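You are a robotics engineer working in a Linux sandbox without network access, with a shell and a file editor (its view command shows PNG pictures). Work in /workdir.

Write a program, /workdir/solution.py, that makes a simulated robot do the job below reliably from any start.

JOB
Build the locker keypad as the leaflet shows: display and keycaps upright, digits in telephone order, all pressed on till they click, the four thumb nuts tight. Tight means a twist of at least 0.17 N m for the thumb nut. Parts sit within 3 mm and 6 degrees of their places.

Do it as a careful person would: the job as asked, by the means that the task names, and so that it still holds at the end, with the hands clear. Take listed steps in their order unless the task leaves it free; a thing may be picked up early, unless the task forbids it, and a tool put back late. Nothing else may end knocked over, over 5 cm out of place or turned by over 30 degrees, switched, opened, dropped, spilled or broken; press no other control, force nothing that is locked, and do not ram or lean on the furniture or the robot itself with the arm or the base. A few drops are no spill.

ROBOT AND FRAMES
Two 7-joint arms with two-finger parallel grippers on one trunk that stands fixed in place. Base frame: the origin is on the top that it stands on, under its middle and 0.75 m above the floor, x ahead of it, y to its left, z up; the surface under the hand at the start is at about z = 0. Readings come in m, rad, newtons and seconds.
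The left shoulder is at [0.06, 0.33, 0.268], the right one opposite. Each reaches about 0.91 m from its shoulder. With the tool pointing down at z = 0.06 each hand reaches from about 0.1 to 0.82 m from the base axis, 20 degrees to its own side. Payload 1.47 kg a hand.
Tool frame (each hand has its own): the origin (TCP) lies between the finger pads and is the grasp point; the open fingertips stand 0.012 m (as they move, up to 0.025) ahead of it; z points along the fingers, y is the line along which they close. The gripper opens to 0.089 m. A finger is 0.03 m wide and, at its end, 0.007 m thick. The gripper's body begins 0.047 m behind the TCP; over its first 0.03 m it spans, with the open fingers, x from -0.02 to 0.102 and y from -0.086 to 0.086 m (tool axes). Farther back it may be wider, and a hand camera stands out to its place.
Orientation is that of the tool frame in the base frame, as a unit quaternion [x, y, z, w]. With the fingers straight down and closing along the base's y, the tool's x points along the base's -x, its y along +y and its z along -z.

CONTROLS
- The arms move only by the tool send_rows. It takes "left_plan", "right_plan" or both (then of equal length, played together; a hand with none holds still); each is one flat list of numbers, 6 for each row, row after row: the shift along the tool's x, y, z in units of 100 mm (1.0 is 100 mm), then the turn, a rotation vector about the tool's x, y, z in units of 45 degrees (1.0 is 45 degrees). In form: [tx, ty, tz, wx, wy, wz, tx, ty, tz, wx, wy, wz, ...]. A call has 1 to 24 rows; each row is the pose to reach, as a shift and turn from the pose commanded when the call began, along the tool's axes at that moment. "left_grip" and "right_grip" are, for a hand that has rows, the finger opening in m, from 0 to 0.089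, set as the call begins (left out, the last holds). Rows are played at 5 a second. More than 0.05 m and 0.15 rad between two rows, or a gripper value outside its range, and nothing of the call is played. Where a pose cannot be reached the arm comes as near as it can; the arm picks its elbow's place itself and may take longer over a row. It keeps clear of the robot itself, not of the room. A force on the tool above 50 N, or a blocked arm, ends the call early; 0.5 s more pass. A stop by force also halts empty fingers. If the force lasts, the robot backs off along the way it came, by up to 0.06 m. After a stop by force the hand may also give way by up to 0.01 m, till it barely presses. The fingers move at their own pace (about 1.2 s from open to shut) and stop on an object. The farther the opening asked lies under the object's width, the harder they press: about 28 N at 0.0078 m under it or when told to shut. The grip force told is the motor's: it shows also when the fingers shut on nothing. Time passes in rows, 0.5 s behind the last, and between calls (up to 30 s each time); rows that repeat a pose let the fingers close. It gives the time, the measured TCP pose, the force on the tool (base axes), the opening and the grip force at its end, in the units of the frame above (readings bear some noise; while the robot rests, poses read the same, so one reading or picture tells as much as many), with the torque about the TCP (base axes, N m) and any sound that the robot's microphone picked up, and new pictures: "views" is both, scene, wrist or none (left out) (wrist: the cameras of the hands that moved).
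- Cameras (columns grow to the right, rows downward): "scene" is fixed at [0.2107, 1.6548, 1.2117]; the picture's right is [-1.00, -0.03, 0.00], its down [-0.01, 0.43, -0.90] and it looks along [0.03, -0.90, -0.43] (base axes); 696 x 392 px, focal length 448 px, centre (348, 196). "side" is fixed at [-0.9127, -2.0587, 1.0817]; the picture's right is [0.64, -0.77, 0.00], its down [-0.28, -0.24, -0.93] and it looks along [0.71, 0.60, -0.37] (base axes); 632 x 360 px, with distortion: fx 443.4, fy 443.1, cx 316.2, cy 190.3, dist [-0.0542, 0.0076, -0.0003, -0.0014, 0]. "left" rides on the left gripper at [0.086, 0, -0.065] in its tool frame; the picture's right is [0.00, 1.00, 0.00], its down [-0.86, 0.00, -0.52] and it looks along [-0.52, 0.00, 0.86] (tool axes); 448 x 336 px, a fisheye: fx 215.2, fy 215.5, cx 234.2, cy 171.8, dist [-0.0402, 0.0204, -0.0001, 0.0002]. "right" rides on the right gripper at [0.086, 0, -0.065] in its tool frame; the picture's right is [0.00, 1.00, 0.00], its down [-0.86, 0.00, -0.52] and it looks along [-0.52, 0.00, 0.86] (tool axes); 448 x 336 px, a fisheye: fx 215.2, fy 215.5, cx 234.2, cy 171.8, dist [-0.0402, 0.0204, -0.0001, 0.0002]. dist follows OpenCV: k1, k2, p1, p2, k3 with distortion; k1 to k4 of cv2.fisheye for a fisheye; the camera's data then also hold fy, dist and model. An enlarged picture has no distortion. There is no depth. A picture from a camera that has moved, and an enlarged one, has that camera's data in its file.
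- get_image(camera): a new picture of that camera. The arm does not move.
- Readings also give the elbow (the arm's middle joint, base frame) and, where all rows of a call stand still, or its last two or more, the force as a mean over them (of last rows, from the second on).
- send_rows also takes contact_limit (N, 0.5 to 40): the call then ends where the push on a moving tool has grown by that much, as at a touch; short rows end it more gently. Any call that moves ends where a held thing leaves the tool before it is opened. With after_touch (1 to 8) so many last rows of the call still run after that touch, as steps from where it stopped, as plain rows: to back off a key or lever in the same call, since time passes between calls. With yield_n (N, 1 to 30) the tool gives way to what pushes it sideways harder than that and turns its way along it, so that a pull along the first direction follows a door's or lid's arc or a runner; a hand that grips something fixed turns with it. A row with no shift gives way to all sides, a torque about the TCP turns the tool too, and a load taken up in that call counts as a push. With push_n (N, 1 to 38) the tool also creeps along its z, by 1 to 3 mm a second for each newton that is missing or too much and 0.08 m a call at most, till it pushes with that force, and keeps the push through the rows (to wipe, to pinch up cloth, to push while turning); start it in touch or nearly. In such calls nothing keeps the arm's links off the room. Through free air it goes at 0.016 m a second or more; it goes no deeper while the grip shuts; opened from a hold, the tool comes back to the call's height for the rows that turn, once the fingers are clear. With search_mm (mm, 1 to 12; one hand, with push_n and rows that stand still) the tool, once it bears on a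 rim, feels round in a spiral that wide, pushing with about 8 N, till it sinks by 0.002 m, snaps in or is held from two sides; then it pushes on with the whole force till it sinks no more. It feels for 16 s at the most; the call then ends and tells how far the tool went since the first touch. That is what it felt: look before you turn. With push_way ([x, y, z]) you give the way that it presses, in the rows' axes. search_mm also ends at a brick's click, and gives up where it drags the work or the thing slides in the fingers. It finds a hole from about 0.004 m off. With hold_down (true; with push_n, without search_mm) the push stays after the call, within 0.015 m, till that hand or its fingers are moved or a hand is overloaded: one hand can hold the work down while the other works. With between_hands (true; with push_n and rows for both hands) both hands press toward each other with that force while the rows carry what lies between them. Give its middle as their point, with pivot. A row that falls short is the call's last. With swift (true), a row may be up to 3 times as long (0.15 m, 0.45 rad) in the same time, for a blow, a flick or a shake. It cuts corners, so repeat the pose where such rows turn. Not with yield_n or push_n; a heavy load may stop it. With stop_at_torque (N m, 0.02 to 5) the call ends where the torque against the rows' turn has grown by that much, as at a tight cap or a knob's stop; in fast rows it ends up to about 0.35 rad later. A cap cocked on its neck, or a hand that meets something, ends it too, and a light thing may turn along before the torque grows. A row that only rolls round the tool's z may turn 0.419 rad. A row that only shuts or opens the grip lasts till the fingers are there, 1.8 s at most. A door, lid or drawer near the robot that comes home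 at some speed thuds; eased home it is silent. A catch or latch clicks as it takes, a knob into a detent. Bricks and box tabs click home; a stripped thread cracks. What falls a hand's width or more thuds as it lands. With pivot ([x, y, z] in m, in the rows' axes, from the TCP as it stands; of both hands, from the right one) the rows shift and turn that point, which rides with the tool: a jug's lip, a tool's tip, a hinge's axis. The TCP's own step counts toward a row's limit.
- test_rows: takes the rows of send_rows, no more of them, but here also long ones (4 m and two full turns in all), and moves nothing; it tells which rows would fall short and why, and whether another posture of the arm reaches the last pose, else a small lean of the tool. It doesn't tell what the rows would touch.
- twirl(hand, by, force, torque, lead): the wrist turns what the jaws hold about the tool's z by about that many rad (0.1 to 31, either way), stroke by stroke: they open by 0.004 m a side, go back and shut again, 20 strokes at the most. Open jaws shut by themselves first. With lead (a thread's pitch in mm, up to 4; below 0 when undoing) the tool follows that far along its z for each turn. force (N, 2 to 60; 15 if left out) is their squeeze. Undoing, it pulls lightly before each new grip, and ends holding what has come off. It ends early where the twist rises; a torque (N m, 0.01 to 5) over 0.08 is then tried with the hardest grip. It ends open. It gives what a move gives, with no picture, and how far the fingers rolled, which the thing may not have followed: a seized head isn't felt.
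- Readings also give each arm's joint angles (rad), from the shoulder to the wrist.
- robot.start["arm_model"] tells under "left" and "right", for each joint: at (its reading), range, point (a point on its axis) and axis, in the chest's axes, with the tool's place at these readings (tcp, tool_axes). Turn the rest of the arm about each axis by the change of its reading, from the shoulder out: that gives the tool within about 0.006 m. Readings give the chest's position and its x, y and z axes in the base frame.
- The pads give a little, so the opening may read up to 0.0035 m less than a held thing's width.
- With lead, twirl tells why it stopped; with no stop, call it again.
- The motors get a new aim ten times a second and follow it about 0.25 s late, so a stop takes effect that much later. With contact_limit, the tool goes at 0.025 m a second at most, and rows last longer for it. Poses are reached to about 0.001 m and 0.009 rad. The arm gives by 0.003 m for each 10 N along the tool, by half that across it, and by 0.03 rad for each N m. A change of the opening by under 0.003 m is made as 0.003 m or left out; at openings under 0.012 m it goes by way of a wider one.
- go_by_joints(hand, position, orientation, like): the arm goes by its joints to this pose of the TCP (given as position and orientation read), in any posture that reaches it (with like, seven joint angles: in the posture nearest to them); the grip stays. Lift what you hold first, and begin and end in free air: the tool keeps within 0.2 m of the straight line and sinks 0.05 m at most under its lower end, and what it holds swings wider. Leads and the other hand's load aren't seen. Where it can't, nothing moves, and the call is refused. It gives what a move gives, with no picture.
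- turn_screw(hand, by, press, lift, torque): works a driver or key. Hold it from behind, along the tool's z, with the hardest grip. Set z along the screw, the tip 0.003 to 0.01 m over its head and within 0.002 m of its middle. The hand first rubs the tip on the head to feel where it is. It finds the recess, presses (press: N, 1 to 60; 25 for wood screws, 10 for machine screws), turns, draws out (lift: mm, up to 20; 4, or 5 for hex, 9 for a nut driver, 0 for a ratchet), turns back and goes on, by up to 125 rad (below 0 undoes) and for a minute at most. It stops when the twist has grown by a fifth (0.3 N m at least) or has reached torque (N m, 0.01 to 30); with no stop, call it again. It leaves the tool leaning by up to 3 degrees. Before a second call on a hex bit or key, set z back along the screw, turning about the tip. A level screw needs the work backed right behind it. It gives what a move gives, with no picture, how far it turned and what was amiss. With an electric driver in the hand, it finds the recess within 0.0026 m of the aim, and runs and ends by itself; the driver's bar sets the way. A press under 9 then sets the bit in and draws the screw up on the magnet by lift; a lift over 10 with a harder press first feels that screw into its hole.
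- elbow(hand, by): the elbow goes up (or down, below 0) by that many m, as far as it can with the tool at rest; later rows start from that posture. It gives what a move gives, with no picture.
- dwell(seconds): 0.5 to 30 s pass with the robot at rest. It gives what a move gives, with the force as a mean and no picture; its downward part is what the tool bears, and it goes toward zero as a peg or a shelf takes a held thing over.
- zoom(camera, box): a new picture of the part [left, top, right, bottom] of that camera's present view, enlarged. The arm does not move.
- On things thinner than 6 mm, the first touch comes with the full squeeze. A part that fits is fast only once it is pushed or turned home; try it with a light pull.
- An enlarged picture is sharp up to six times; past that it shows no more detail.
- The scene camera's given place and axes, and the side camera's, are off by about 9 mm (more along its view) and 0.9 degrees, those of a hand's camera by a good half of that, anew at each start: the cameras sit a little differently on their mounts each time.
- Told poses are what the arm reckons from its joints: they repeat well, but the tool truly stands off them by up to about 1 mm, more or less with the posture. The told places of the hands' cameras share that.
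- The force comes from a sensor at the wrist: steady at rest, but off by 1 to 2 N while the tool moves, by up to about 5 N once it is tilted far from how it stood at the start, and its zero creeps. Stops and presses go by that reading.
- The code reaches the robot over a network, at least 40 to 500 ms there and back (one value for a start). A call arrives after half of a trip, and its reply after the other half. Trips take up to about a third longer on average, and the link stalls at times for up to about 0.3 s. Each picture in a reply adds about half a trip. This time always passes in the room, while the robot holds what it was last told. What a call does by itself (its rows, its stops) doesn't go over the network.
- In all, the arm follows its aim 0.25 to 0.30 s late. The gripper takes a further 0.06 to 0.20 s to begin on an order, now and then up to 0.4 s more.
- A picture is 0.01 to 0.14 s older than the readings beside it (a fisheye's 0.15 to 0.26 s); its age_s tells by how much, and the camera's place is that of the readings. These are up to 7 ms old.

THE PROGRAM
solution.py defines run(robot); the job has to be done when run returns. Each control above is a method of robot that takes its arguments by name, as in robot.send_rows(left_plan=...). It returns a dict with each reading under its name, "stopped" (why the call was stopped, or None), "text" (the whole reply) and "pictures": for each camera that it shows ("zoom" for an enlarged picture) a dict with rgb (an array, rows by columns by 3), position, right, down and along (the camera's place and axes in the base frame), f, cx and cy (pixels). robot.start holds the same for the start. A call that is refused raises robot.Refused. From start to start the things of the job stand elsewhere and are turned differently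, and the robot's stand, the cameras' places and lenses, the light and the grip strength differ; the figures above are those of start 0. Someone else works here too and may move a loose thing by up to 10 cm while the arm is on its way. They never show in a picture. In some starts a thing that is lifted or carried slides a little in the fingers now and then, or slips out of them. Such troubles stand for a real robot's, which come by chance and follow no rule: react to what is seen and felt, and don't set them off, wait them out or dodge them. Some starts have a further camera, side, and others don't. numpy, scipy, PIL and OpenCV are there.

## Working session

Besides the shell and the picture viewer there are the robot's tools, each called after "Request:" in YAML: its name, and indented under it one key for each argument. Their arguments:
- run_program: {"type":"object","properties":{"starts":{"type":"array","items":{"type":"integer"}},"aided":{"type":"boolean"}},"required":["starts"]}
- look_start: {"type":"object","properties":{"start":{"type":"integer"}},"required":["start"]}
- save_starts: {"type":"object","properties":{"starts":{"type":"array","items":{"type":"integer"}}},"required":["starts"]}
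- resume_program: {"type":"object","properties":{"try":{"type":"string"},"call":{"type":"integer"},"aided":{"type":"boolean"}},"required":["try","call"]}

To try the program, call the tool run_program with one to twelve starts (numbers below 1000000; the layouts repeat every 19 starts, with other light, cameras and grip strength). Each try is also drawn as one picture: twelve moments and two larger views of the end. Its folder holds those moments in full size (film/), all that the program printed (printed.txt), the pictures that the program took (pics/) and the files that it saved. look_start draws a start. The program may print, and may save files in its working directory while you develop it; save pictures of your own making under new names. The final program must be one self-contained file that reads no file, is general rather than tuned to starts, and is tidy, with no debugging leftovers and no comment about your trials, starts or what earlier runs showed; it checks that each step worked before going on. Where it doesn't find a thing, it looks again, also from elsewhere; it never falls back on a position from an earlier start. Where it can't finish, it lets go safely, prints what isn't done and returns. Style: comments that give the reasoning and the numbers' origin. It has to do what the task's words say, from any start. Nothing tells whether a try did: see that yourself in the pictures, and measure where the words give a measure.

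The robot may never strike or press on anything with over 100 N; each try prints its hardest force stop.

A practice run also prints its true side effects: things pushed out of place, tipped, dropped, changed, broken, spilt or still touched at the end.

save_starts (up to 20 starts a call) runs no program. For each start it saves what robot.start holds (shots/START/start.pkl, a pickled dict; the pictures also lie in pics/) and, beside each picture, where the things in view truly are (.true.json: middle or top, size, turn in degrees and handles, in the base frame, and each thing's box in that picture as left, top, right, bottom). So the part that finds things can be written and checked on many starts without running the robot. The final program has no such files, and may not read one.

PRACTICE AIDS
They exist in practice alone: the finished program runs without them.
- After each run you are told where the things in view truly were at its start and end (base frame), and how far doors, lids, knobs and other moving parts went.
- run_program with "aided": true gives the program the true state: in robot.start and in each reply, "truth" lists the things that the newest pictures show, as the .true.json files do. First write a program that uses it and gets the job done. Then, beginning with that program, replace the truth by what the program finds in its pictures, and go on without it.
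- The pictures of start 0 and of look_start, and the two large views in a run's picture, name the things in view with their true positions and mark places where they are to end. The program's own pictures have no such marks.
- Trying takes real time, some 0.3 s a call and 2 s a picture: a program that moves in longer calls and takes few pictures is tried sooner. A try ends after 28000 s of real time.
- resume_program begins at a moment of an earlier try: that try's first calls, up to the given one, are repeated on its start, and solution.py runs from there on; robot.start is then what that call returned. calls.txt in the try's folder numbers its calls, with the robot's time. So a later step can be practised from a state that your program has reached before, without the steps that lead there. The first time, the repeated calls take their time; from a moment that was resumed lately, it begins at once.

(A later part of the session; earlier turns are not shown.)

```bash
cd /workdir; cat > lib0.py <<'E'
import numpy as np, cv2, pickle
from scipy.spatial.transform import Rotation as Rot
def down(yaw=0.0, pitch=0.0):
    R0=np.diag([-1.,1,-1])
    return Rot.from_euler('z',yaw).as_matrix()@Rot.from_euler('y',-pitch).as_matrix()@R0
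class Arm:
    def __init__(s,robot,name):
        s.r=robot;s.n=name;s.last=robot.start
        s.p=np.array(robot.start[name+'_position']);s.R=Rot.from_quat(robot.start[name+'_orientation']).as_matrix()
    def go(s,p=None,R=None,grip=None,step=0.045,astep=0.14,hold=0,**kw):
        p=s.p if p is None else np.array(p,float);R=s.R if R is None else R
        while True:
            d=s.R.T@(p-s.p);w=Rot.from_matrix(s.R.T@R).as_rotvec()
            n=max(1,int(np.ceil(max(np.linalg.norm(d)/step,np.linalg.norm(w)/astep))))
            m=min(n,24-hold)
            rows=[np.r_[d*k/n*10,w*k/n/(np.pi/4)] for k in range(1,m+1)]
            if m==n: rows+=[rows[-1]]*hold
            a={s.n+'_plan':[float(x) for x in np.ravel(rows)]}
            if grip is not None:a[s.n+'_grip']=grip
            o=s.r.send_rows(**a,**kw);s.last=o
            if o['stopped']:
                print('stopped',o['stopped'])
                s.p=np.array(o[s.n+'_position']);s.R=Rot.from_quat(o[s.n+'_orientation']).as_matrix();return o
            s.p=s.p+s.R@d*m/n;s.R=s.R@Rot.from_rotvec(w*m/n).as_matrix()
            if m==n:return o
E
cat > solution.py <<'E'
import sys,os
sys.path.insert(0,'/workdir')
print(os.getcwd(), os.listdir('.'))
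E
cat lib0.py >> solution.py
cat >> solution.py <<'E'
def run(robot):
    L=Arm(robot,'left');R=Arm(robot,'right')
    o=L.go([0.45,0.05,0.25],down(0,0.45),hold=2,views='wrist')
    print(o['text'])
    o=robot.zoom(camera='left',box=[100,40,368,240])
    print(o['text']); print({k:(v.shape if k=='rgb' else v) for k,v in o['pictures']['zoom'].items()})
    for b in ([100,40,240,145],[170,40,310,145],[240,40,380,145],[100,130,240,235],[170,130,310,235],[240,130,380,235]):
        o=robot.zoom(camera='left',box=b)
E
```

```text
(no output)
```

Request:
run_program:
  starts: [7]
  aided: true

```text
start 7: the program ran to its end; ended at 4 s after 8 calls; force stops 0; side effects: none; picture: runs/002_start7/film.png
truly, at the start (base frame, m): grey keypad housing middle [0.37, -0.02, 0.032], turned -90.0 degrees; green circuit board middle [0.36, -0.21, 0.025], turned -90.0 degrees; front plate middle [0.37, 0.215, 0.035], turned -90.0 degrees; display middle [0.404, 0.376, 0.021], turned 80.0 degrees; thumb nut middle [0.301, 0.403, 0.02], turned -160.0 degrees; thumb nut middle [0.322, 0.349, 0.02], turned 109.0 degrees; thumb nut middle [0.162, 0.221, 0.008], turned -110.0 degrees; thumb nut middle [0.175, 0.354, 0.008], turned -17.0 degrees; one keycap middle [0.489, -0.361, 0.02], turned -79.0 degrees; two keycap middle [0.179, -0.377, 0.008], turned 95.0 degrees; three keycap middle [0.422, -0.489, 0.008], turned 154.0 degrees; four keycap middle [0.207, -0.44, 0.02], turned -169.0 degrees; five keycap middle [0.414, -0.325, 0.02], turned -113.0 degrees; six keycap middle [0.307, -0.335, 0.02], turned 162.0 degrees; seven keycap middle [0.207, -0.32, 0.02], turned -127.0 degrees; eight keycap middle [0.566, -0.325, 0.02], turned -151.0 degrees
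truly, at the end (base frame, m): grey keypad housing middle [0.37, -0.02, 0.032], turned -90.0 degrees; green circuit board middle [0.36, -0.21, 0.025], turned -90.0 degrees; front plate middle [0.37, 0.215, 0.035], turned -90.0 degrees; display middle [0.404, 0.376, 0.021], turned 80.0 degrees; thumb nut middle [0.301, 0.403, 0.02], turned -160.0 degrees; thumb nut middle [0.322, 0.349, 0.02], turned 109.0 degrees; thumb nut middle [0.162, 0.221, 0.008], turned -110.0 degrees; thumb nut middle [0.175, 0.354, 0.008], turned -17.0 degrees; one keycap middle [0.489, -0.361, 0.02], turned -79.0 degrees; two keycap middle [0.179, -0.377, 0.008], turned 95.0 degrees; three keycap middle [0.422, -0.489, 0.008], turned 154.0 degrees; four keycap middle [0.207, -0.44, 0.02], turned -169.0 degrees; five keycap middle [0.414, -0.325, 0.02], turned -113.0 degrees; six keycap middle [0.307, -0.335, 0.02], turned 162.0 degrees; seven keycap middle [0.207, -0.32, 0.02], turned -127.0 degrees; eight keycap middle [0.566, -0.325, 0.02], turned -151.0 degrees
/workdir/runs/002_start7 ['.link', 'solution.py', 'printed.txt', 'pics']
t: 2.0
left_position: [0.4497, 0.0495, 0.25]
left_orientation: [-0.001, 0.975, 0.0, 0.221]
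left_wrist_force: [0.1, -0.1, 0.2]
left_mean force: [0.56, -0.34, 0.07]
left_moment: [0.0, 0.02, 0.02]
left_opening: 0.0888
left_grip_force: 0.0
left_joint angles: [0.672, -0.197, 0.047, 2.311, -0.429, 0.728, -2.142]
left_elbow: [0.054, 0.3319, 0.5659]
right_position: [0.4001, -0.3386, 0.3009]
right_orientation: [-0.001, 1.0, 0.001, -0.001]
right_wrist_force: [0.0, -0.3, 0.0]
right_mean force: [0.06, -0.03, -0.03]
right_moment: [0.05, 0.0, 0.0]
right_opening: 0.0888
right_grip_force: 0.2
right_joint angles: [1.15, -0.819, -0.822, 2.241, -0.564, 1.536, -2.606]
right_elbow: [0.0179, -0.519, 0.4941]
left joints allow a turn about the tool's z of: [0.873, -6.109]
chest position: [-0.0, 0.0001, 0.268]
chest axes: [[1.0, 0.0, 0.0], [0.0, 1.0, 0.0], [0.0, 0.0, 1.0]]
head pan, tilt: [-0.155, 1.058]
1.18 times; it has an f, cx and cy of its own
{'position': array([0.3434, 0.0493, 0.2714]), 'right': array([-3.0e-04,  1.0e+00, -3.1e-03]), 'down': array([0.5482, 0.0027, 0.8364]), 'along': array([ 0.8364, -0.0015, -0.5482]), 'f': 254.4, 'cx': 224.3, 'cy': 284.4, 'age_s': 0.166, 'rgb': (448, 448, 3)}
```

```bash
cd /workdir; ls -la runs/002_start7 runs/002_start7/pics; cat runs/002_start7/calls.txt; cat runs/002_start7/pics/*zoom*.json | head -c 1500
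```

```text
runs/002_start7:
total 920
drwxr-xr-x 4 agent agent   4096 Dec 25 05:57 .
drwxr-xr-x 3 agent agent   4096 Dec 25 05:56 ..
-rw-r--r-- 1 agent agent    109 Jan  1  1970 calls.txt
drwxr-xr-x 2 agent agent   4096 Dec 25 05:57 film
-rw-r--r-- 1 agent agent 911890 Jan  1  1970 film.png
drwxr-xr-x 2 agent agent   4096 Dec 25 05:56 pics
-rw-r--r-- 1 agent agent   1268 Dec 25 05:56 printed.txt
-rw-r--r-- 1 agent agent   1897 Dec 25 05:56 solution.py

runs/002_start7/pics:
total 3268
drwxr-xr-x 2 agent agent   4096 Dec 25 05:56 .
drwxr-xr-x 4 agent agent   4096 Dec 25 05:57 ..
-rw-r--r-- 1 agent agent    274 Jan  1  1970 000_left.json
-rw-r--r-- 1 agent agent 217927 Jan  1  1970 000_left.png
-rw-r--r-- 1 agent agent    271 Jan  1  1970 000_right.json
-rw-r--r-- 1 agent agent 223624 Jan  1  1970 000_right.png
-rw-r--r-- 1 agent agent    200 Jan  1  1970 000_scene.json
-rw-r--r-- 1 agent agent 398080 Jan  1  1970 000_scene.png
-rw-r--r-- 1 agent agent    277 Jan  1  1970 000_side.json
-rw-r--r-- 1 agent agent 285283 Jan  1  1970 000_side.png
-rw-r--r-- 1 agent agent    274 Jan  1  1970 001_left.json
-rw-r--r-- 1 agent agent 215013 Jan  1  1970 001_left.png
-rw-r--r-- 1 agent agent    197 Jan  1  1970 002_zoom.json
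-rw-r--r-- 1 agent agent 283328 Jan  1  1970 002_zoom.png
-rw-r--r-- 1 agent agent    196 Jan  1  1970 003_zoom.json
-rw-r--r-- 1 agent agent 264087 Jan  1  1970 003_zoom.png
-rw-r--r-- 1 agent agent    197 Jan  1  1970 004_zoom.json
-rw-r--r-- 1 agent agent 260664 Jan  1  1970 004_zoom.png
-rw-r--r-- 1 agent agent    197 Jan  1  1970 005_zoom.json
-rw-r--r-- 1 agent agent 245681 Jan  1  1970 005_zoom.png
-rw-r--r-- 1 agent agent    197 Jan  1  1970 006_zoom.json
-rw-r--r-- 1 agent agent 311416 Jan  1  1970 006_zoom.png
-rw-r--r-- 1 agent agent    197 Jan  1  1970 007_zoom.json
-rw-r--r-- 1 agent agent 300503 Jan  1  1970 007_zoom.png
-rw-r--r-- 1 agent agent    197 Jan  1  1970 008_zoom.json
-rw-r--r-- 1 agent agent 257649 Jan  1  1970 008_zoom.png
1 2.0 s send_rows
2 2.2 s zoom
3 2.5 s zoom
4 2.8 s zoom
5 3.0 s zoom
6 3.3 s zoom
7 3.6 s zoom
8 3.9 s zoom
{"position": [0.3434, 0.0493, 0.2714], "right": [-0.0003, 1.0, -0.0031], "down": [0.5482, 0.0027, 0.8364], "along": [0.8364, -0.0015, -0.5482], "f": 254.4, "cx": 224.3, "cy": 284.4, "age_s": 0.166}{"position": [0.3434, 0.0493, 0.2715], "right": [-0.0004, 1.0, -0.0032], "down": [0.5482, 0.0028, 0.8364], "along": [0.8364, -0.0015, -0.5482], "f": 490.2, "cx": 432.4, "cy": 466.6, "age_s": 0.18}{"position": [0.3434, 0.0493, 0.2715], "right": [-0.0004, 1.0, -0.0032], "down": [0.5482, 0.0028, 0.8364], "along": [0.8364, -0.0014, -0.5482], "f": 561.8, "cx": 203.4, "cy": 471.0, "age_s": 0.184}{"position": [0.3434, 0.0493, 0.2715], "right": [-0.0004, 1.0, -0.0032], "down": [0.5483, 0.0028, 0.8363], "along": [0.8363, -0.0014, -0.5483], "f": 461.9, "cx": -12.7, "cy": 460.6, "age_s": 0.154}{"position": [0.3434, 0.0493, 0.2714], "right": [-0.0004, 1.0, -0.0031], "down": [0.5483, 0.0028, 0.8363], "along": [0.8363, -0.0014, -0.5483], "f":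 567.5, "cx": 432.1, "cy": 188.0, "age_s": 0.168}{"position": [0.3434, 0.0493, 0.2714], "right": [-0.0004, 1.0, -0.0031], "down": [0.5483, 0.0028, 0.8363], "along": [0.8363, -0.0014, -0.5483], "f": 638.3, "cx": 203.5, "cy": 188.0, "age_s": 0.162}{"position": [0.3434, 0.0493, 0.2714], "right": [-0.0005, 1.0, -0.0032], "down": [0.5483, 0.0028, 0.8363], "along": [0.8363, -0.0014, -0.5483], "f": 540.5, "cx": -14.9, "cy": 188.4, "age_s": 0.176}
```

View /workdir/runs/002_start7/film.png

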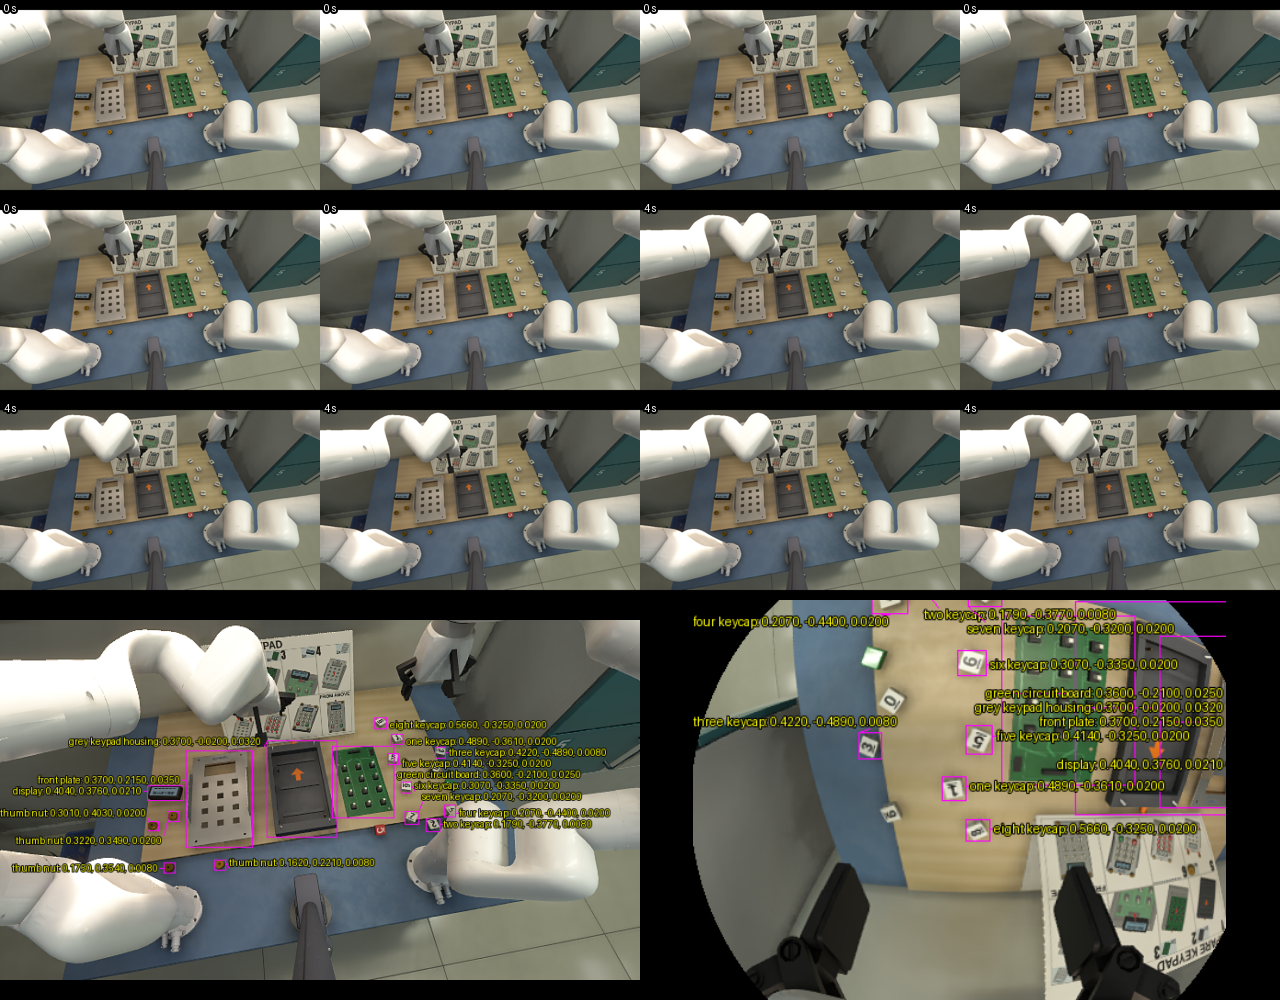

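```bash
cd /workdir; cat > mont.py <<'E'
import sys,cv2,numpy as np
def mont(files,out,cols=3,rot=False,scale=1.0):
    ims=[cv2.imread(f) if isinstance(f,str) else f for f in files]
    if rot: ims=[cv2.rotate(i,cv2.ROTATE_180) for i in ims]
    if scale!=1: ims=[cv2.resize(i,None,fx=scale,fy=scale,interpolation=cv2.INTER_AREA if scale<1 else cv2.INTER_CUBIC) for i in ims]
    h=max(i.shape[0] for i in ims);w=max(i.shape[1] for i in ims)
    rows=(len(ims)+cols-1)//cols
    M=np.zeros((rows*h,cols*w,3),np.uint8)
    for k,i in enumerate(ims):
        M[k//cols*h:k//cols*h+i.shape[0],k%cols*w:k%cols*w+i.shape[1]]=i
        if isinstance(files[k],str): cv2.putText(M,files[k].split('/')[-1][:-4],(k%cols*w+2,k//cols*h+12),0,0.4,(0,255,255),1)
    cv2.imwrite(out,M)
if __name__=='__main__':
    mont(sys.argv[5:],sys.argv[1],int(sys.argv[2]),int(sys.argv[3]),float(sys.argv[4]))
E
mkdir -p v; cd runs/002_start7/pics; python3 ../../../mont.py ../../../v/a.png 3 1 1 008_zoom.png 007_zoom.png 006_zoom.png 005_zoom.png 004_zoom.png 003_zoom.png 002_zoom.png 001_left.png
```

```text
(no output)
```

View /workdir/v/a.png

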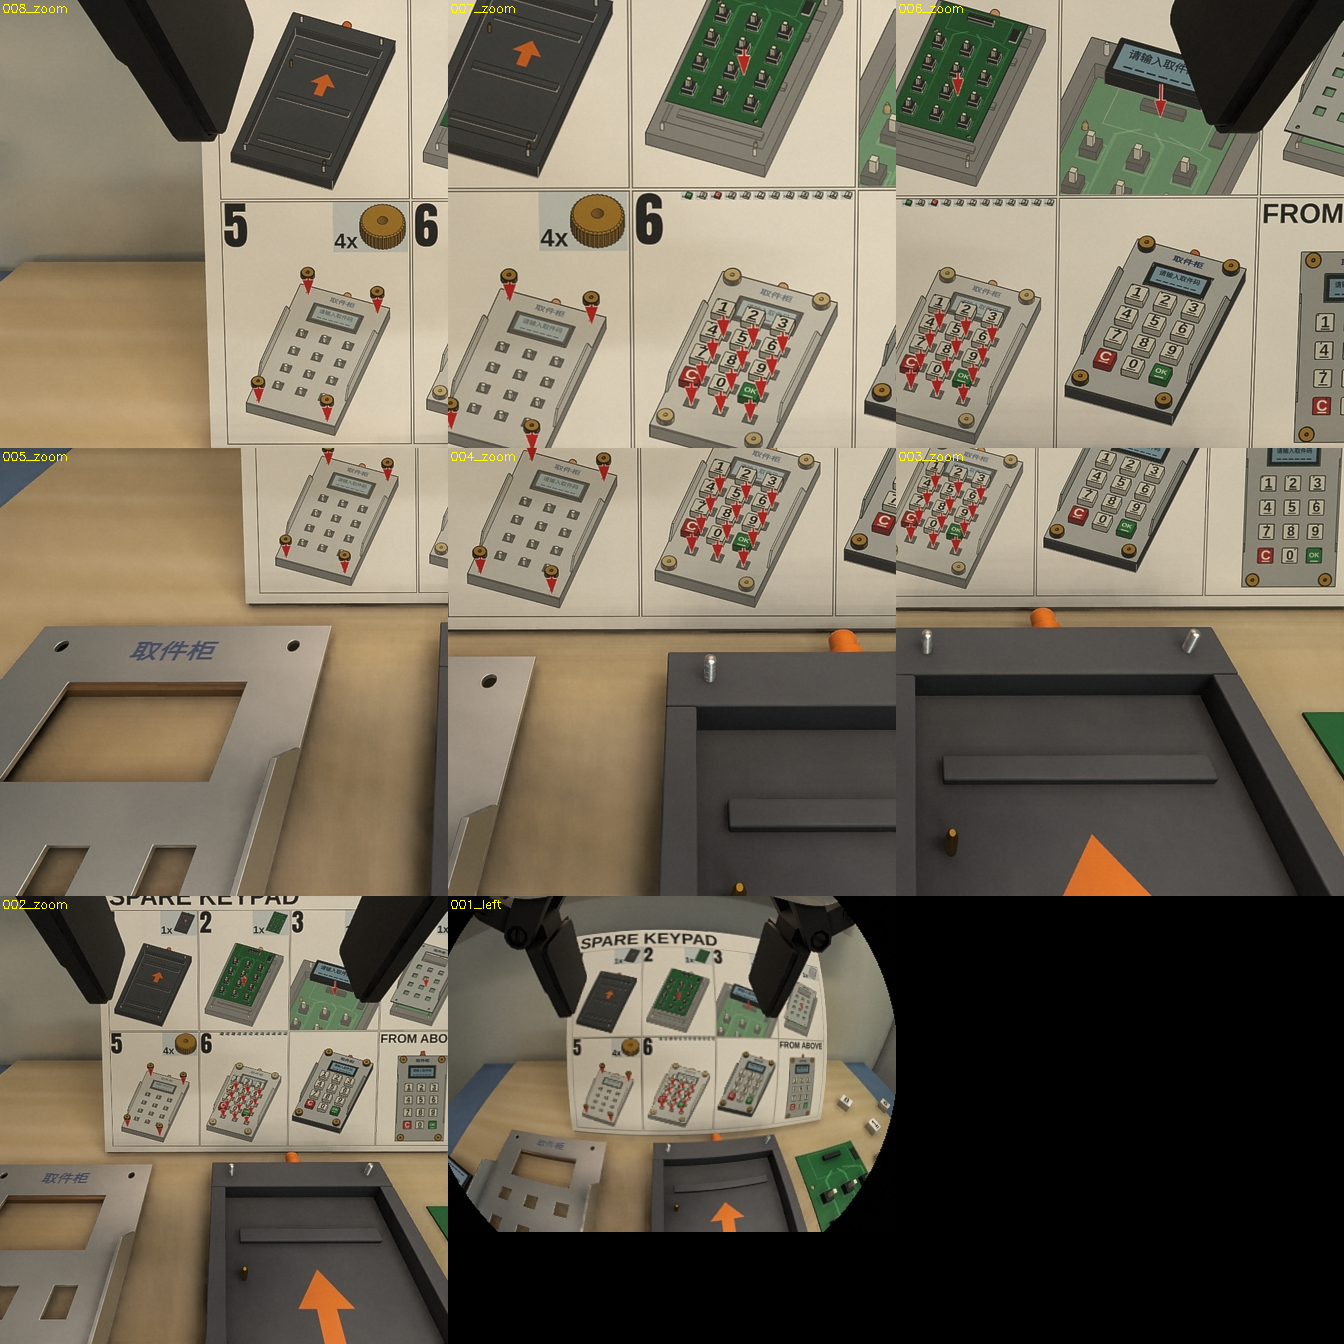

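```bash
cd /workdir; cat >> lib0.py <<'E'
def project(c,P):
    P=np.atleast_2d(np.array(P,float))-np.array(c['position'])
    x=P@np.array(c['right']);y=P@np.array(c['down']);z=P@np.array(c['along'])
    if c.get('model')=='fisheye':
        r=np.hypot(x,y)+1e-12;t=np.arctan2(r,z);k=c['dist']
        d=t*(1+k[0]*t**2+k[1]*t**4+k[2]*t**6+k[3]*t**8)/r
        return np.c_[c['cx']+c['f']*x*d,c['cy']+c['fy']*y*d]
    return np.c_[c['cx']+c['f']*x/z,c['cy']+c['f']*y/z]
def zoom_at(robot,hand,cam,P,half):
    u=project(cam,P)[0]
    d=np.linalg.norm(np.array(P)-cam['position'])
    h=cam['f']*half/d
    b=[max(0,u[0]-h),max(0,u[1]-h),min(448,u[0]+h),min(336,u[1]+h)]
    o=robot.zoom(camera=hand,box=[int(round(x)) for x in b]);return o
E
cp lib0.py solution.py
cat >> solution.py <<'E'
def run(robot):
    L=Arm(robot,'left');R=Arm(robot,'right')
    print(robot.start['truth'])
    o=L.go([0.45,-0.02,0.30],down(0,0.25),hold=2,views='wrist')
    o=R.go([0.40,-0.45,0.30],down(0,0),hold=2)
    o=L.go([0.45,-0.02,0.30],down(0,0.6),hold=2,views='wrist')
    cam=o['pictures']['left']
    for z,x in ((0.21,0.72),(0.09,0.65)):
        for y in (0.14,0.035,-0.07,-0.17):
            print(zoom_at(robot,'left',cam,[x,y,z],0.07)['text'])
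    for (x,y) in ((0.37,-0.02),(0.37,0.215)):
        o=L.go([x+0.02,y,0.22],down(0,-0.3),hold=2,views='wrist');cam=o['pictures']['left']
        zoom_at(robot,'left',cam,[x,y,0.04],0.17)
        zoom_at(robot,'left',cam,[x-0.08,y,0.04],0.10)
        zoom_at(robot,'left',cam,[x+0.08,y,0.04],0.10)
    o=L.go([0.40,0.376,0.12],down(0,0),hold=2,views='wrist');cam=o['pictures']['left']
    zoom_at(robot,'left',cam,[0.404,0.376,0.02],0.055)
    zoom_at(robot,'left',cam,[0.322,0.349,0.02],0.025)
    x,y=0.36,-0.21
    o=R.go([x+0.02,y,0.2],down(0,-0.3),hold=2,views='wrist');cam=o['pictures']['right']
    zoom_at(robot,'right',cam,[x,y,0.02],0.13)
    zoom_at(robot,'right',cam,[x-0.06,y,0.02],0.075)
    zoom_at(robot,'right',cam,[x+0.06,y,0.02],0.075)
    o=R.go([0.25,y,0.1],down(0,0.4),hold=2,views='wrist');cam=o['pictures']['right']
    zoom_at(robot,'right',cam,[x-0.08,y,0.02],0.06)
    zoom_at(robot,'right',cam,[x-0.08,y,0.02],0.025)
    o=R.go([0.40,-0.33,0.1],down(0,0),hold=2,views='wrist');cam=o['pictures']['right']
    zoom_at(robot,'right',cam,[0.414,-0.325,0.02],0.03)
    zoom_at(robot,'right',cam,[0.307,-0.335,0.02],0.03)
    print(o['truth'])
E
```

```text
(no output)
```

Request:
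run_program:
  starts: [7]
  aided: true

```text
start 7: the program ran to its end; ended at 26 s after 32 calls; force stops 0; side effects: none; picture: runs/003_start7/film.png
truly, at the start (base frame, m): grey keypad housing middle [0.37, -0.02, 0.032], turned -90.0 degrees; green circuit board middle [0.36, -0.21, 0.025], turned -90.0 degrees; front plate middle [0.37, 0.215, 0.035], turned -90.0 degrees; display middle [0.404, 0.376, 0.021], turned 80.0 degrees; thumb nut middle [0.301, 0.403, 0.02], turned -160.0 degrees; thumb nut middle [0.322, 0.349, 0.02], turned 109.0 degrees; thumb nut middle [0.162, 0.221, 0.008], turned -110.0 degrees; thumb nut middle [0.175, 0.354, 0.008], turned -17.0 degrees; one keycap middle [0.489, -0.361, 0.02], turned -79.0 degrees; two keycap middle [0.179, -0.377, 0.008], turned 95.0 degrees; three keycap middle [0.422, -0.489, 0.008], turned 154.0 degrees; four keycap middle [0.207, -0.44, 0.02], turned -169.0 degrees; five keycap middle [0.414, -0.325, 0.02], turned -113.0 degrees; six keycap middle [0.307, -0.335, 0.02], turned 162.0 degrees; seven keycap middle [0.207, -0.32, 0.02], turned -127.0 degrees; eight keycap middle [0.566, -0.325, 0.02], turned -151.0 degrees
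truly, at the end (base frame, m): grey keypad housing middle [0.37, -0.02, 0.032], turned -90.0 degrees; green circuit board middle [0.36, -0.21, 0.025], turned -90.0 degrees; front plate middle [0.37, 0.215, 0.035], turned -90.0 degrees; display middle [0.404, 0.376, 0.021], turned 80.0 degrees; thumb nut middle [0.301, 0.403, 0.02], turned -160.0 degrees; thumb nut middle [0.322, 0.349, 0.02], turned 109.0 degrees; thumb nut middle [0.162, 0.221, 0.008], turned -110.0 degrees; thumb nut middle [0.175, 0.354, 0.008], turned -17.0 degrees; one keycap middle [0.489, -0.361, 0.02], turned -79.0 degrees; two keycap middle [0.179, -0.377, 0.008], turned 95.0 degrees; three keycap middle [0.422, -0.489, 0.008], turned 154.0 degrees; four keycap middle [0.207, -0.44, 0.02], turned -169.0 degrees; five keycap middle [0.414, -0.325, 0.02], turned -113.0 degrees; six keycap middle [0.307, -0.335, 0.02], turned 162.0 degrees; seven keycap middle [0.207, -0.32, 0.02], turned -127.0 degrees; eight keycap middle [0.566, -0.325, 0.02], turned -151.0 degrees
 an f, cx and cy of its own
4.56 times; it has an f, cx and cy of its own
5.17 times; it has an f, cx and cy of its own
5.20 times; it has an f, cx and cy of its own
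4.69 times; it has an f, cx and cy of its own
[{'name': 'grey keypad housing', 'centre': [0.37, -0.02, 0.032], 'size': [0.17, 0.316, 0.04], 'yaw': -90.0, 'tilt': 0, 'foot_top_z': [0.012, 0.052]}, {'name': 'green circuit board', 'centre': [0.36, -0.21, 0.025], 'size': [0.136, 0.24, 0.026], 'yaw': -90.0, 'tilt': 0, 'foot_top_z': [0.012, 0.038]}, {'name': 'front plate', 'centre': [0.37, 0.215, 0.035], 'size': [0.17, 0.3, 0.03], 'yaw': -90.0, 'tilt': 0, 'foot_top_z': [0.02, 0.05]}, {'name': 'display', 'centre': [0.404, 0.376, 0.021], 'size': [0.09, 0.04, 0.018], 'yaw': 80.0, 'tilt': 0, 'foot_top_z': [0.012, 0.03]}, {'name': 'thumb nut', 'centre': [0.301, 0.403, 0.02], 'size': [0.025, 0.024, 0.015], 'yaw': -160.0, 'tilt': 0, 'foot_top_z': [0.012, 0.027]}, {'name': 'thumb nut', 'centre': [0.322, 0.349, 0.02], 'size': [0.025, 0.024, 0.015], 'yaw': 109.0, 'tilt': 0, 'foot_top_z': [0.012, 0.027]}, {'name': 'thumb nut', 'centre': [0.162, 0.221, 0.008], 'size': [0.025, 0.024, 0.015], 'yaw': -110.0, 'tilt': 0, 'foot_top_z': [0.0, 0.015]}, {'name': 'thumb nut', 'centre': [0.175, 0.354, 0.008], 'size': [0.025, 0.024, 0.015], 'yaw': -17.0, 'tilt': 0, 'foot_top_z': [0.0, 0.015]}, {'name': 'one keycap', 'centre': [0.489, -0.361, 0.02], 'size': [0.028, 0.028, 0.017], 'yaw': -79.0, 'tilt': 0, 'foot_top_z': [0.012, 0.029]}, {'name': 'two keycap', 'centre': [0.179, -0.377, 0.008], 'size': [0.028, 0.028, 0.017], 'yaw': 95.0, 'tilt': 0, 'foot_top_z': [0.0, 0.017]}, {'name': 'three keycap', 'centre': [0.422, -0.489, 0.008], 'size': [0.028, 0.028, 0.017], 'yaw': 154.0, 'tilt': 0, 'foot_top_z': [0.0, 0.017]}, {'name': 'four keycap', 'centre': [0.207, -0.44, 0.02], 'size': [0.028, 0.028, 0.017], 'yaw': -169.0, 'tilt': 0, 'foot_top_z': [0.012, 0.029]}, {'name': 'five keycap', 'centre': [0.414, -0.325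, 0.02], 'size': [0.028, 0.028, 0.017], 'yaw': -113.0, 'tilt': 0, 'foot_top_z': [0.012, 0.029]}, {'name': 'six keycap', 'centre': [0.307, -0.335, 0.02], 'size': [0.028, 0.028, 0.017], 'yaw': 162.0, 'tilt': 0, 'foot_top_z': [0.012, 0.029]}, {'name': 'seven keycap', 'centre': [0.207, -0.32, 0.02], 'size': [0.028, 0.028, 0.017], 'yaw': -127.0, 'tilt': 0, 'foot_top_z': [0.012, 0.029]}, {'name': 'eight keycap', 'centre': [0.566, -0.325, 0.02], 'size': [0.028, 0.028, 0.017], 'yaw': -151.0, 'tilt': 0, 'foot_top_z': [0.012, 0.029]}]
```

```bash
cd /workdir/runs/003_start7/pics; ls *.png | tr '\n' ' '; Z=($(ls *zoom.png)); python3 ../../../mont.py ../../../v/a.png 4 1 1 ${Z[@]:0:8}; python3 ../../../mont.py ../../../v/b.png 3 1 1 ${Z[@]:8:6} ${Z[@]:16:3}; python3 ../../../mont.py ../../../v/c.png 3 1 1 ${Z[@]:14:2} ${Z[@]:19:4}
```

```text
000_left.png 000_right.png 000_scene.png 000_side.png 001_left.png 003_left.png 005_zoom.png 006_zoom.png 007_zoom.png 008_zoom.png 009_zoom.png 010_zoom.png 011_zoom.png 012_zoom.png 013_left.png 014_zoom.png 016_zoom.png 017_zoom.png 018_left.png 019_zoom.png 020_zoom.png 021_zoom.png 022_left.png 024_zoom.png 025_zoom.png 026_right.png 027_zoom.png 028_zoom.png 029_zoom.png 030_right.png 032_zoom.png 033_zoom.png 034_right.png 035_zoom.png 036_zoom.png 
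```

View /workdir/v/a.png

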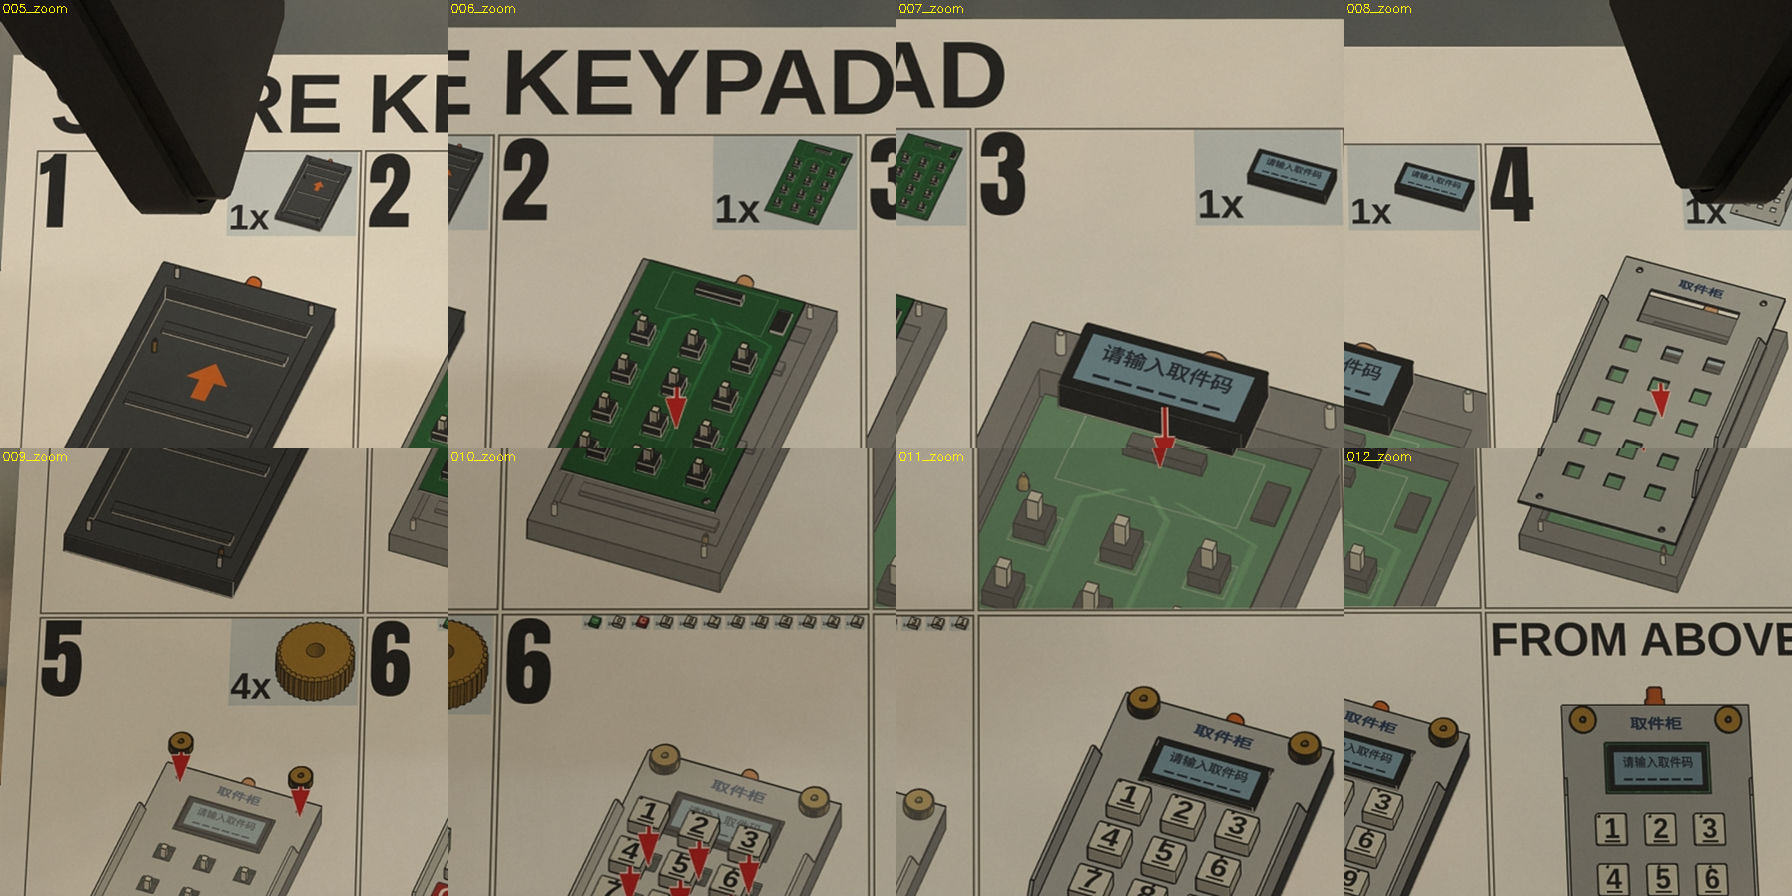

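View /workdir/v/b.png

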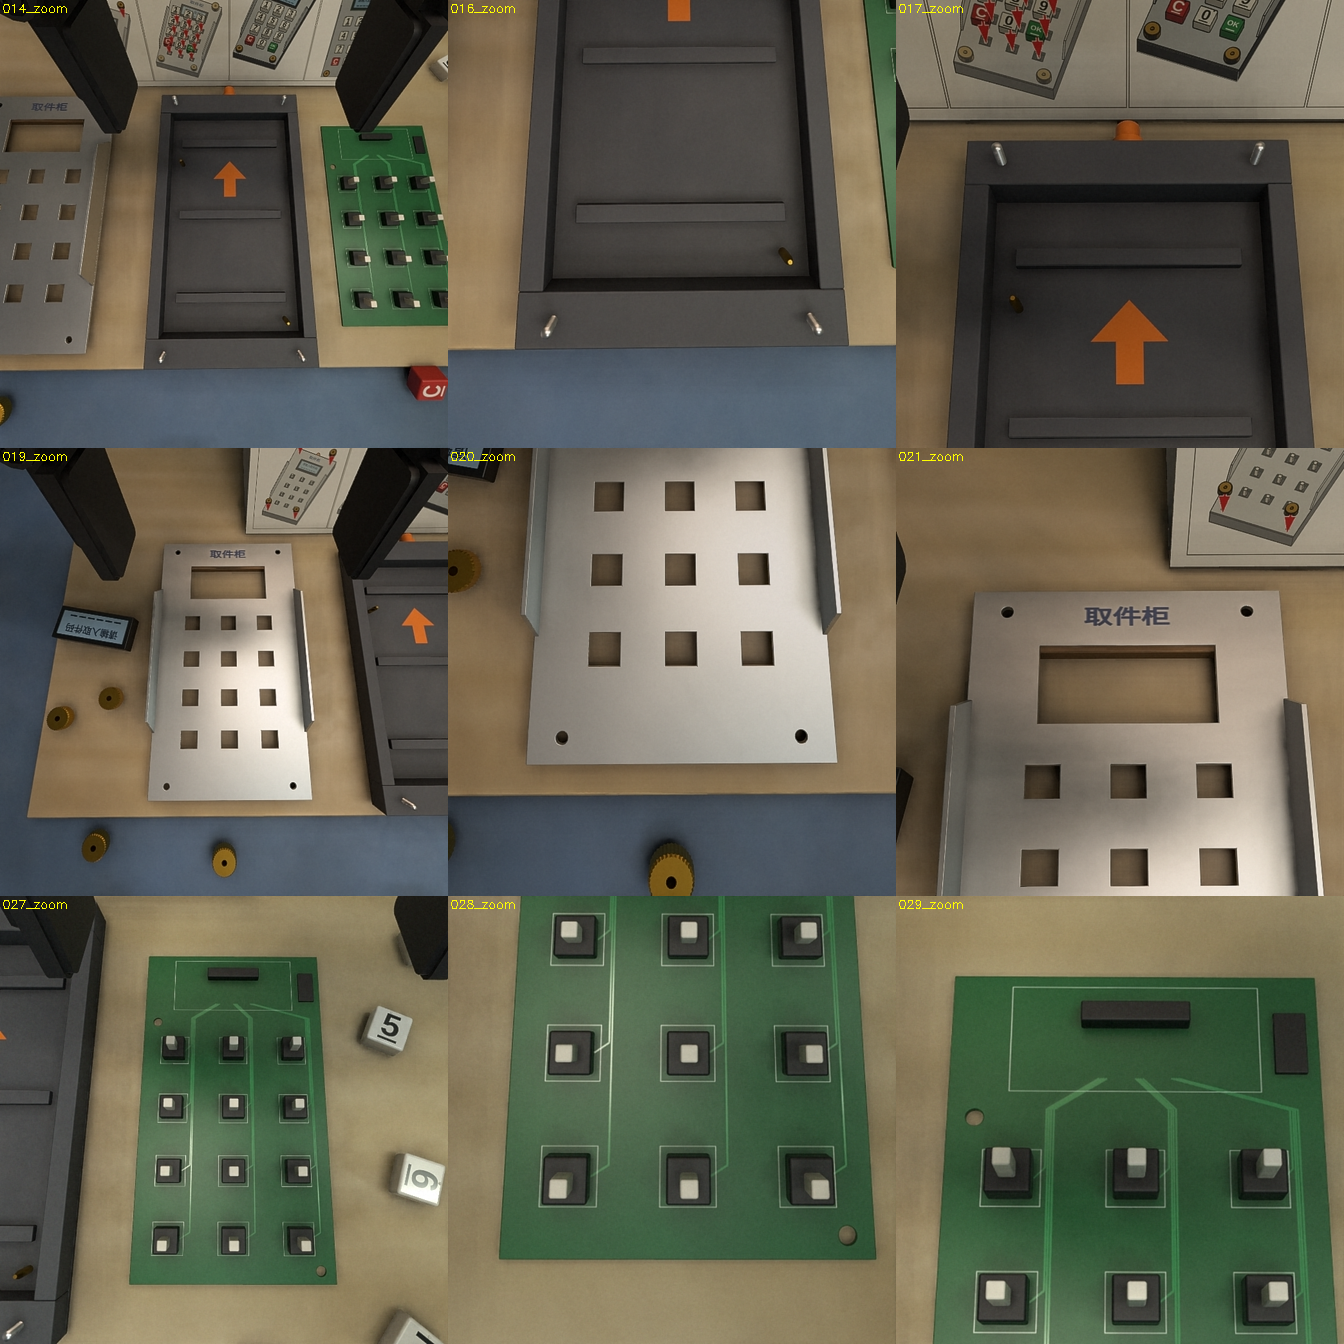

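View /workdir/v/c.png

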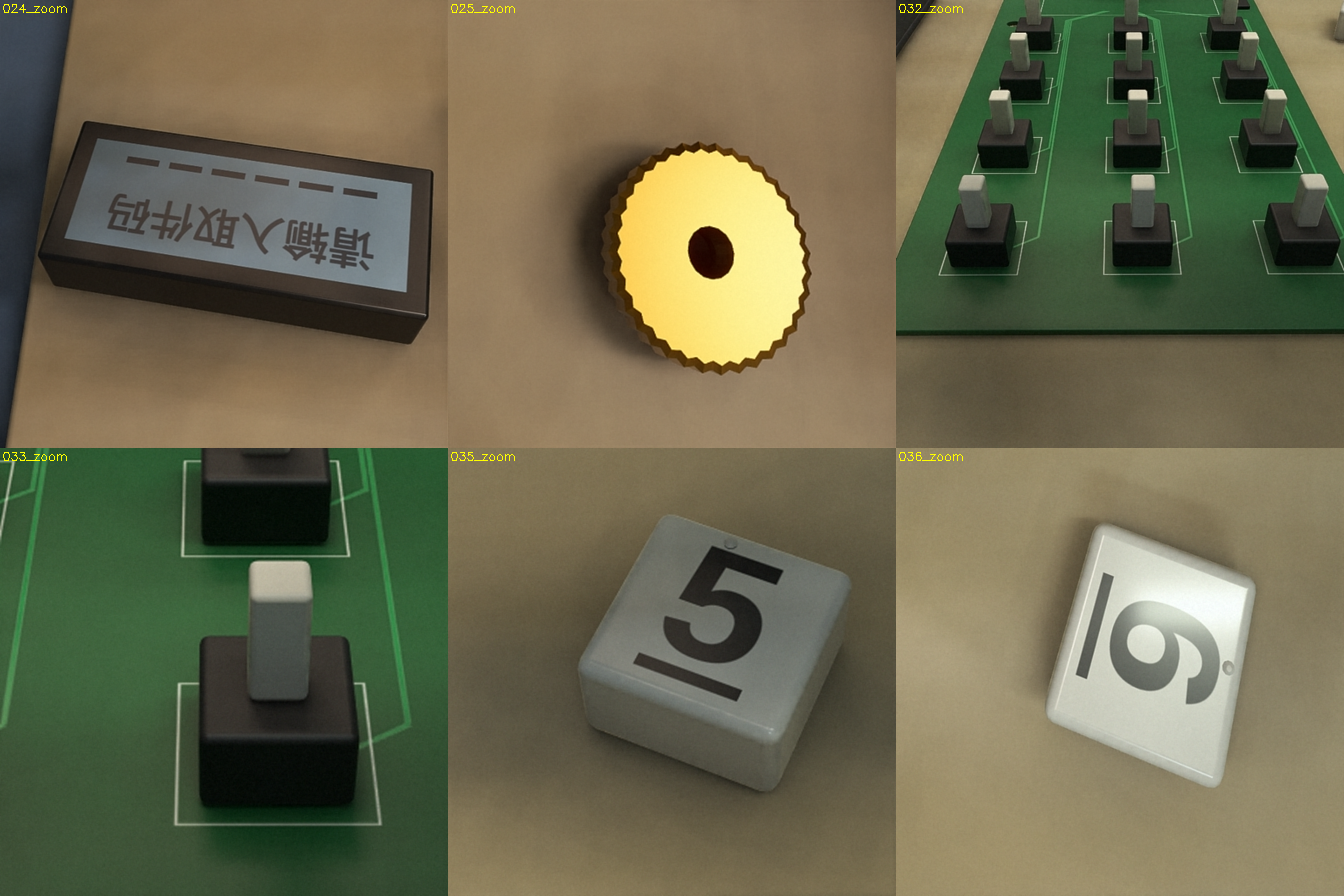

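```bash
cd /workdir; python3 -c "
import pickle,cv2
from mont import mont
for c in ('right','left'):
    ims=[]
    for s in range(19):
        d=pickle.load(open(f'shots/{s}/start.pkl','rb'))
        i=cv2.rotate(d['pictures'][c]['rgb'][:,:,::-1].copy(),cv2.ROTATE_180)[80:].copy()
        cv2.putText(i,str(s),(5,20),0,0.7,(0,255,255),2);ims.append(i)
    mont(ims,f'v/{c}.png',4)
"
```

```text
(no output)
```

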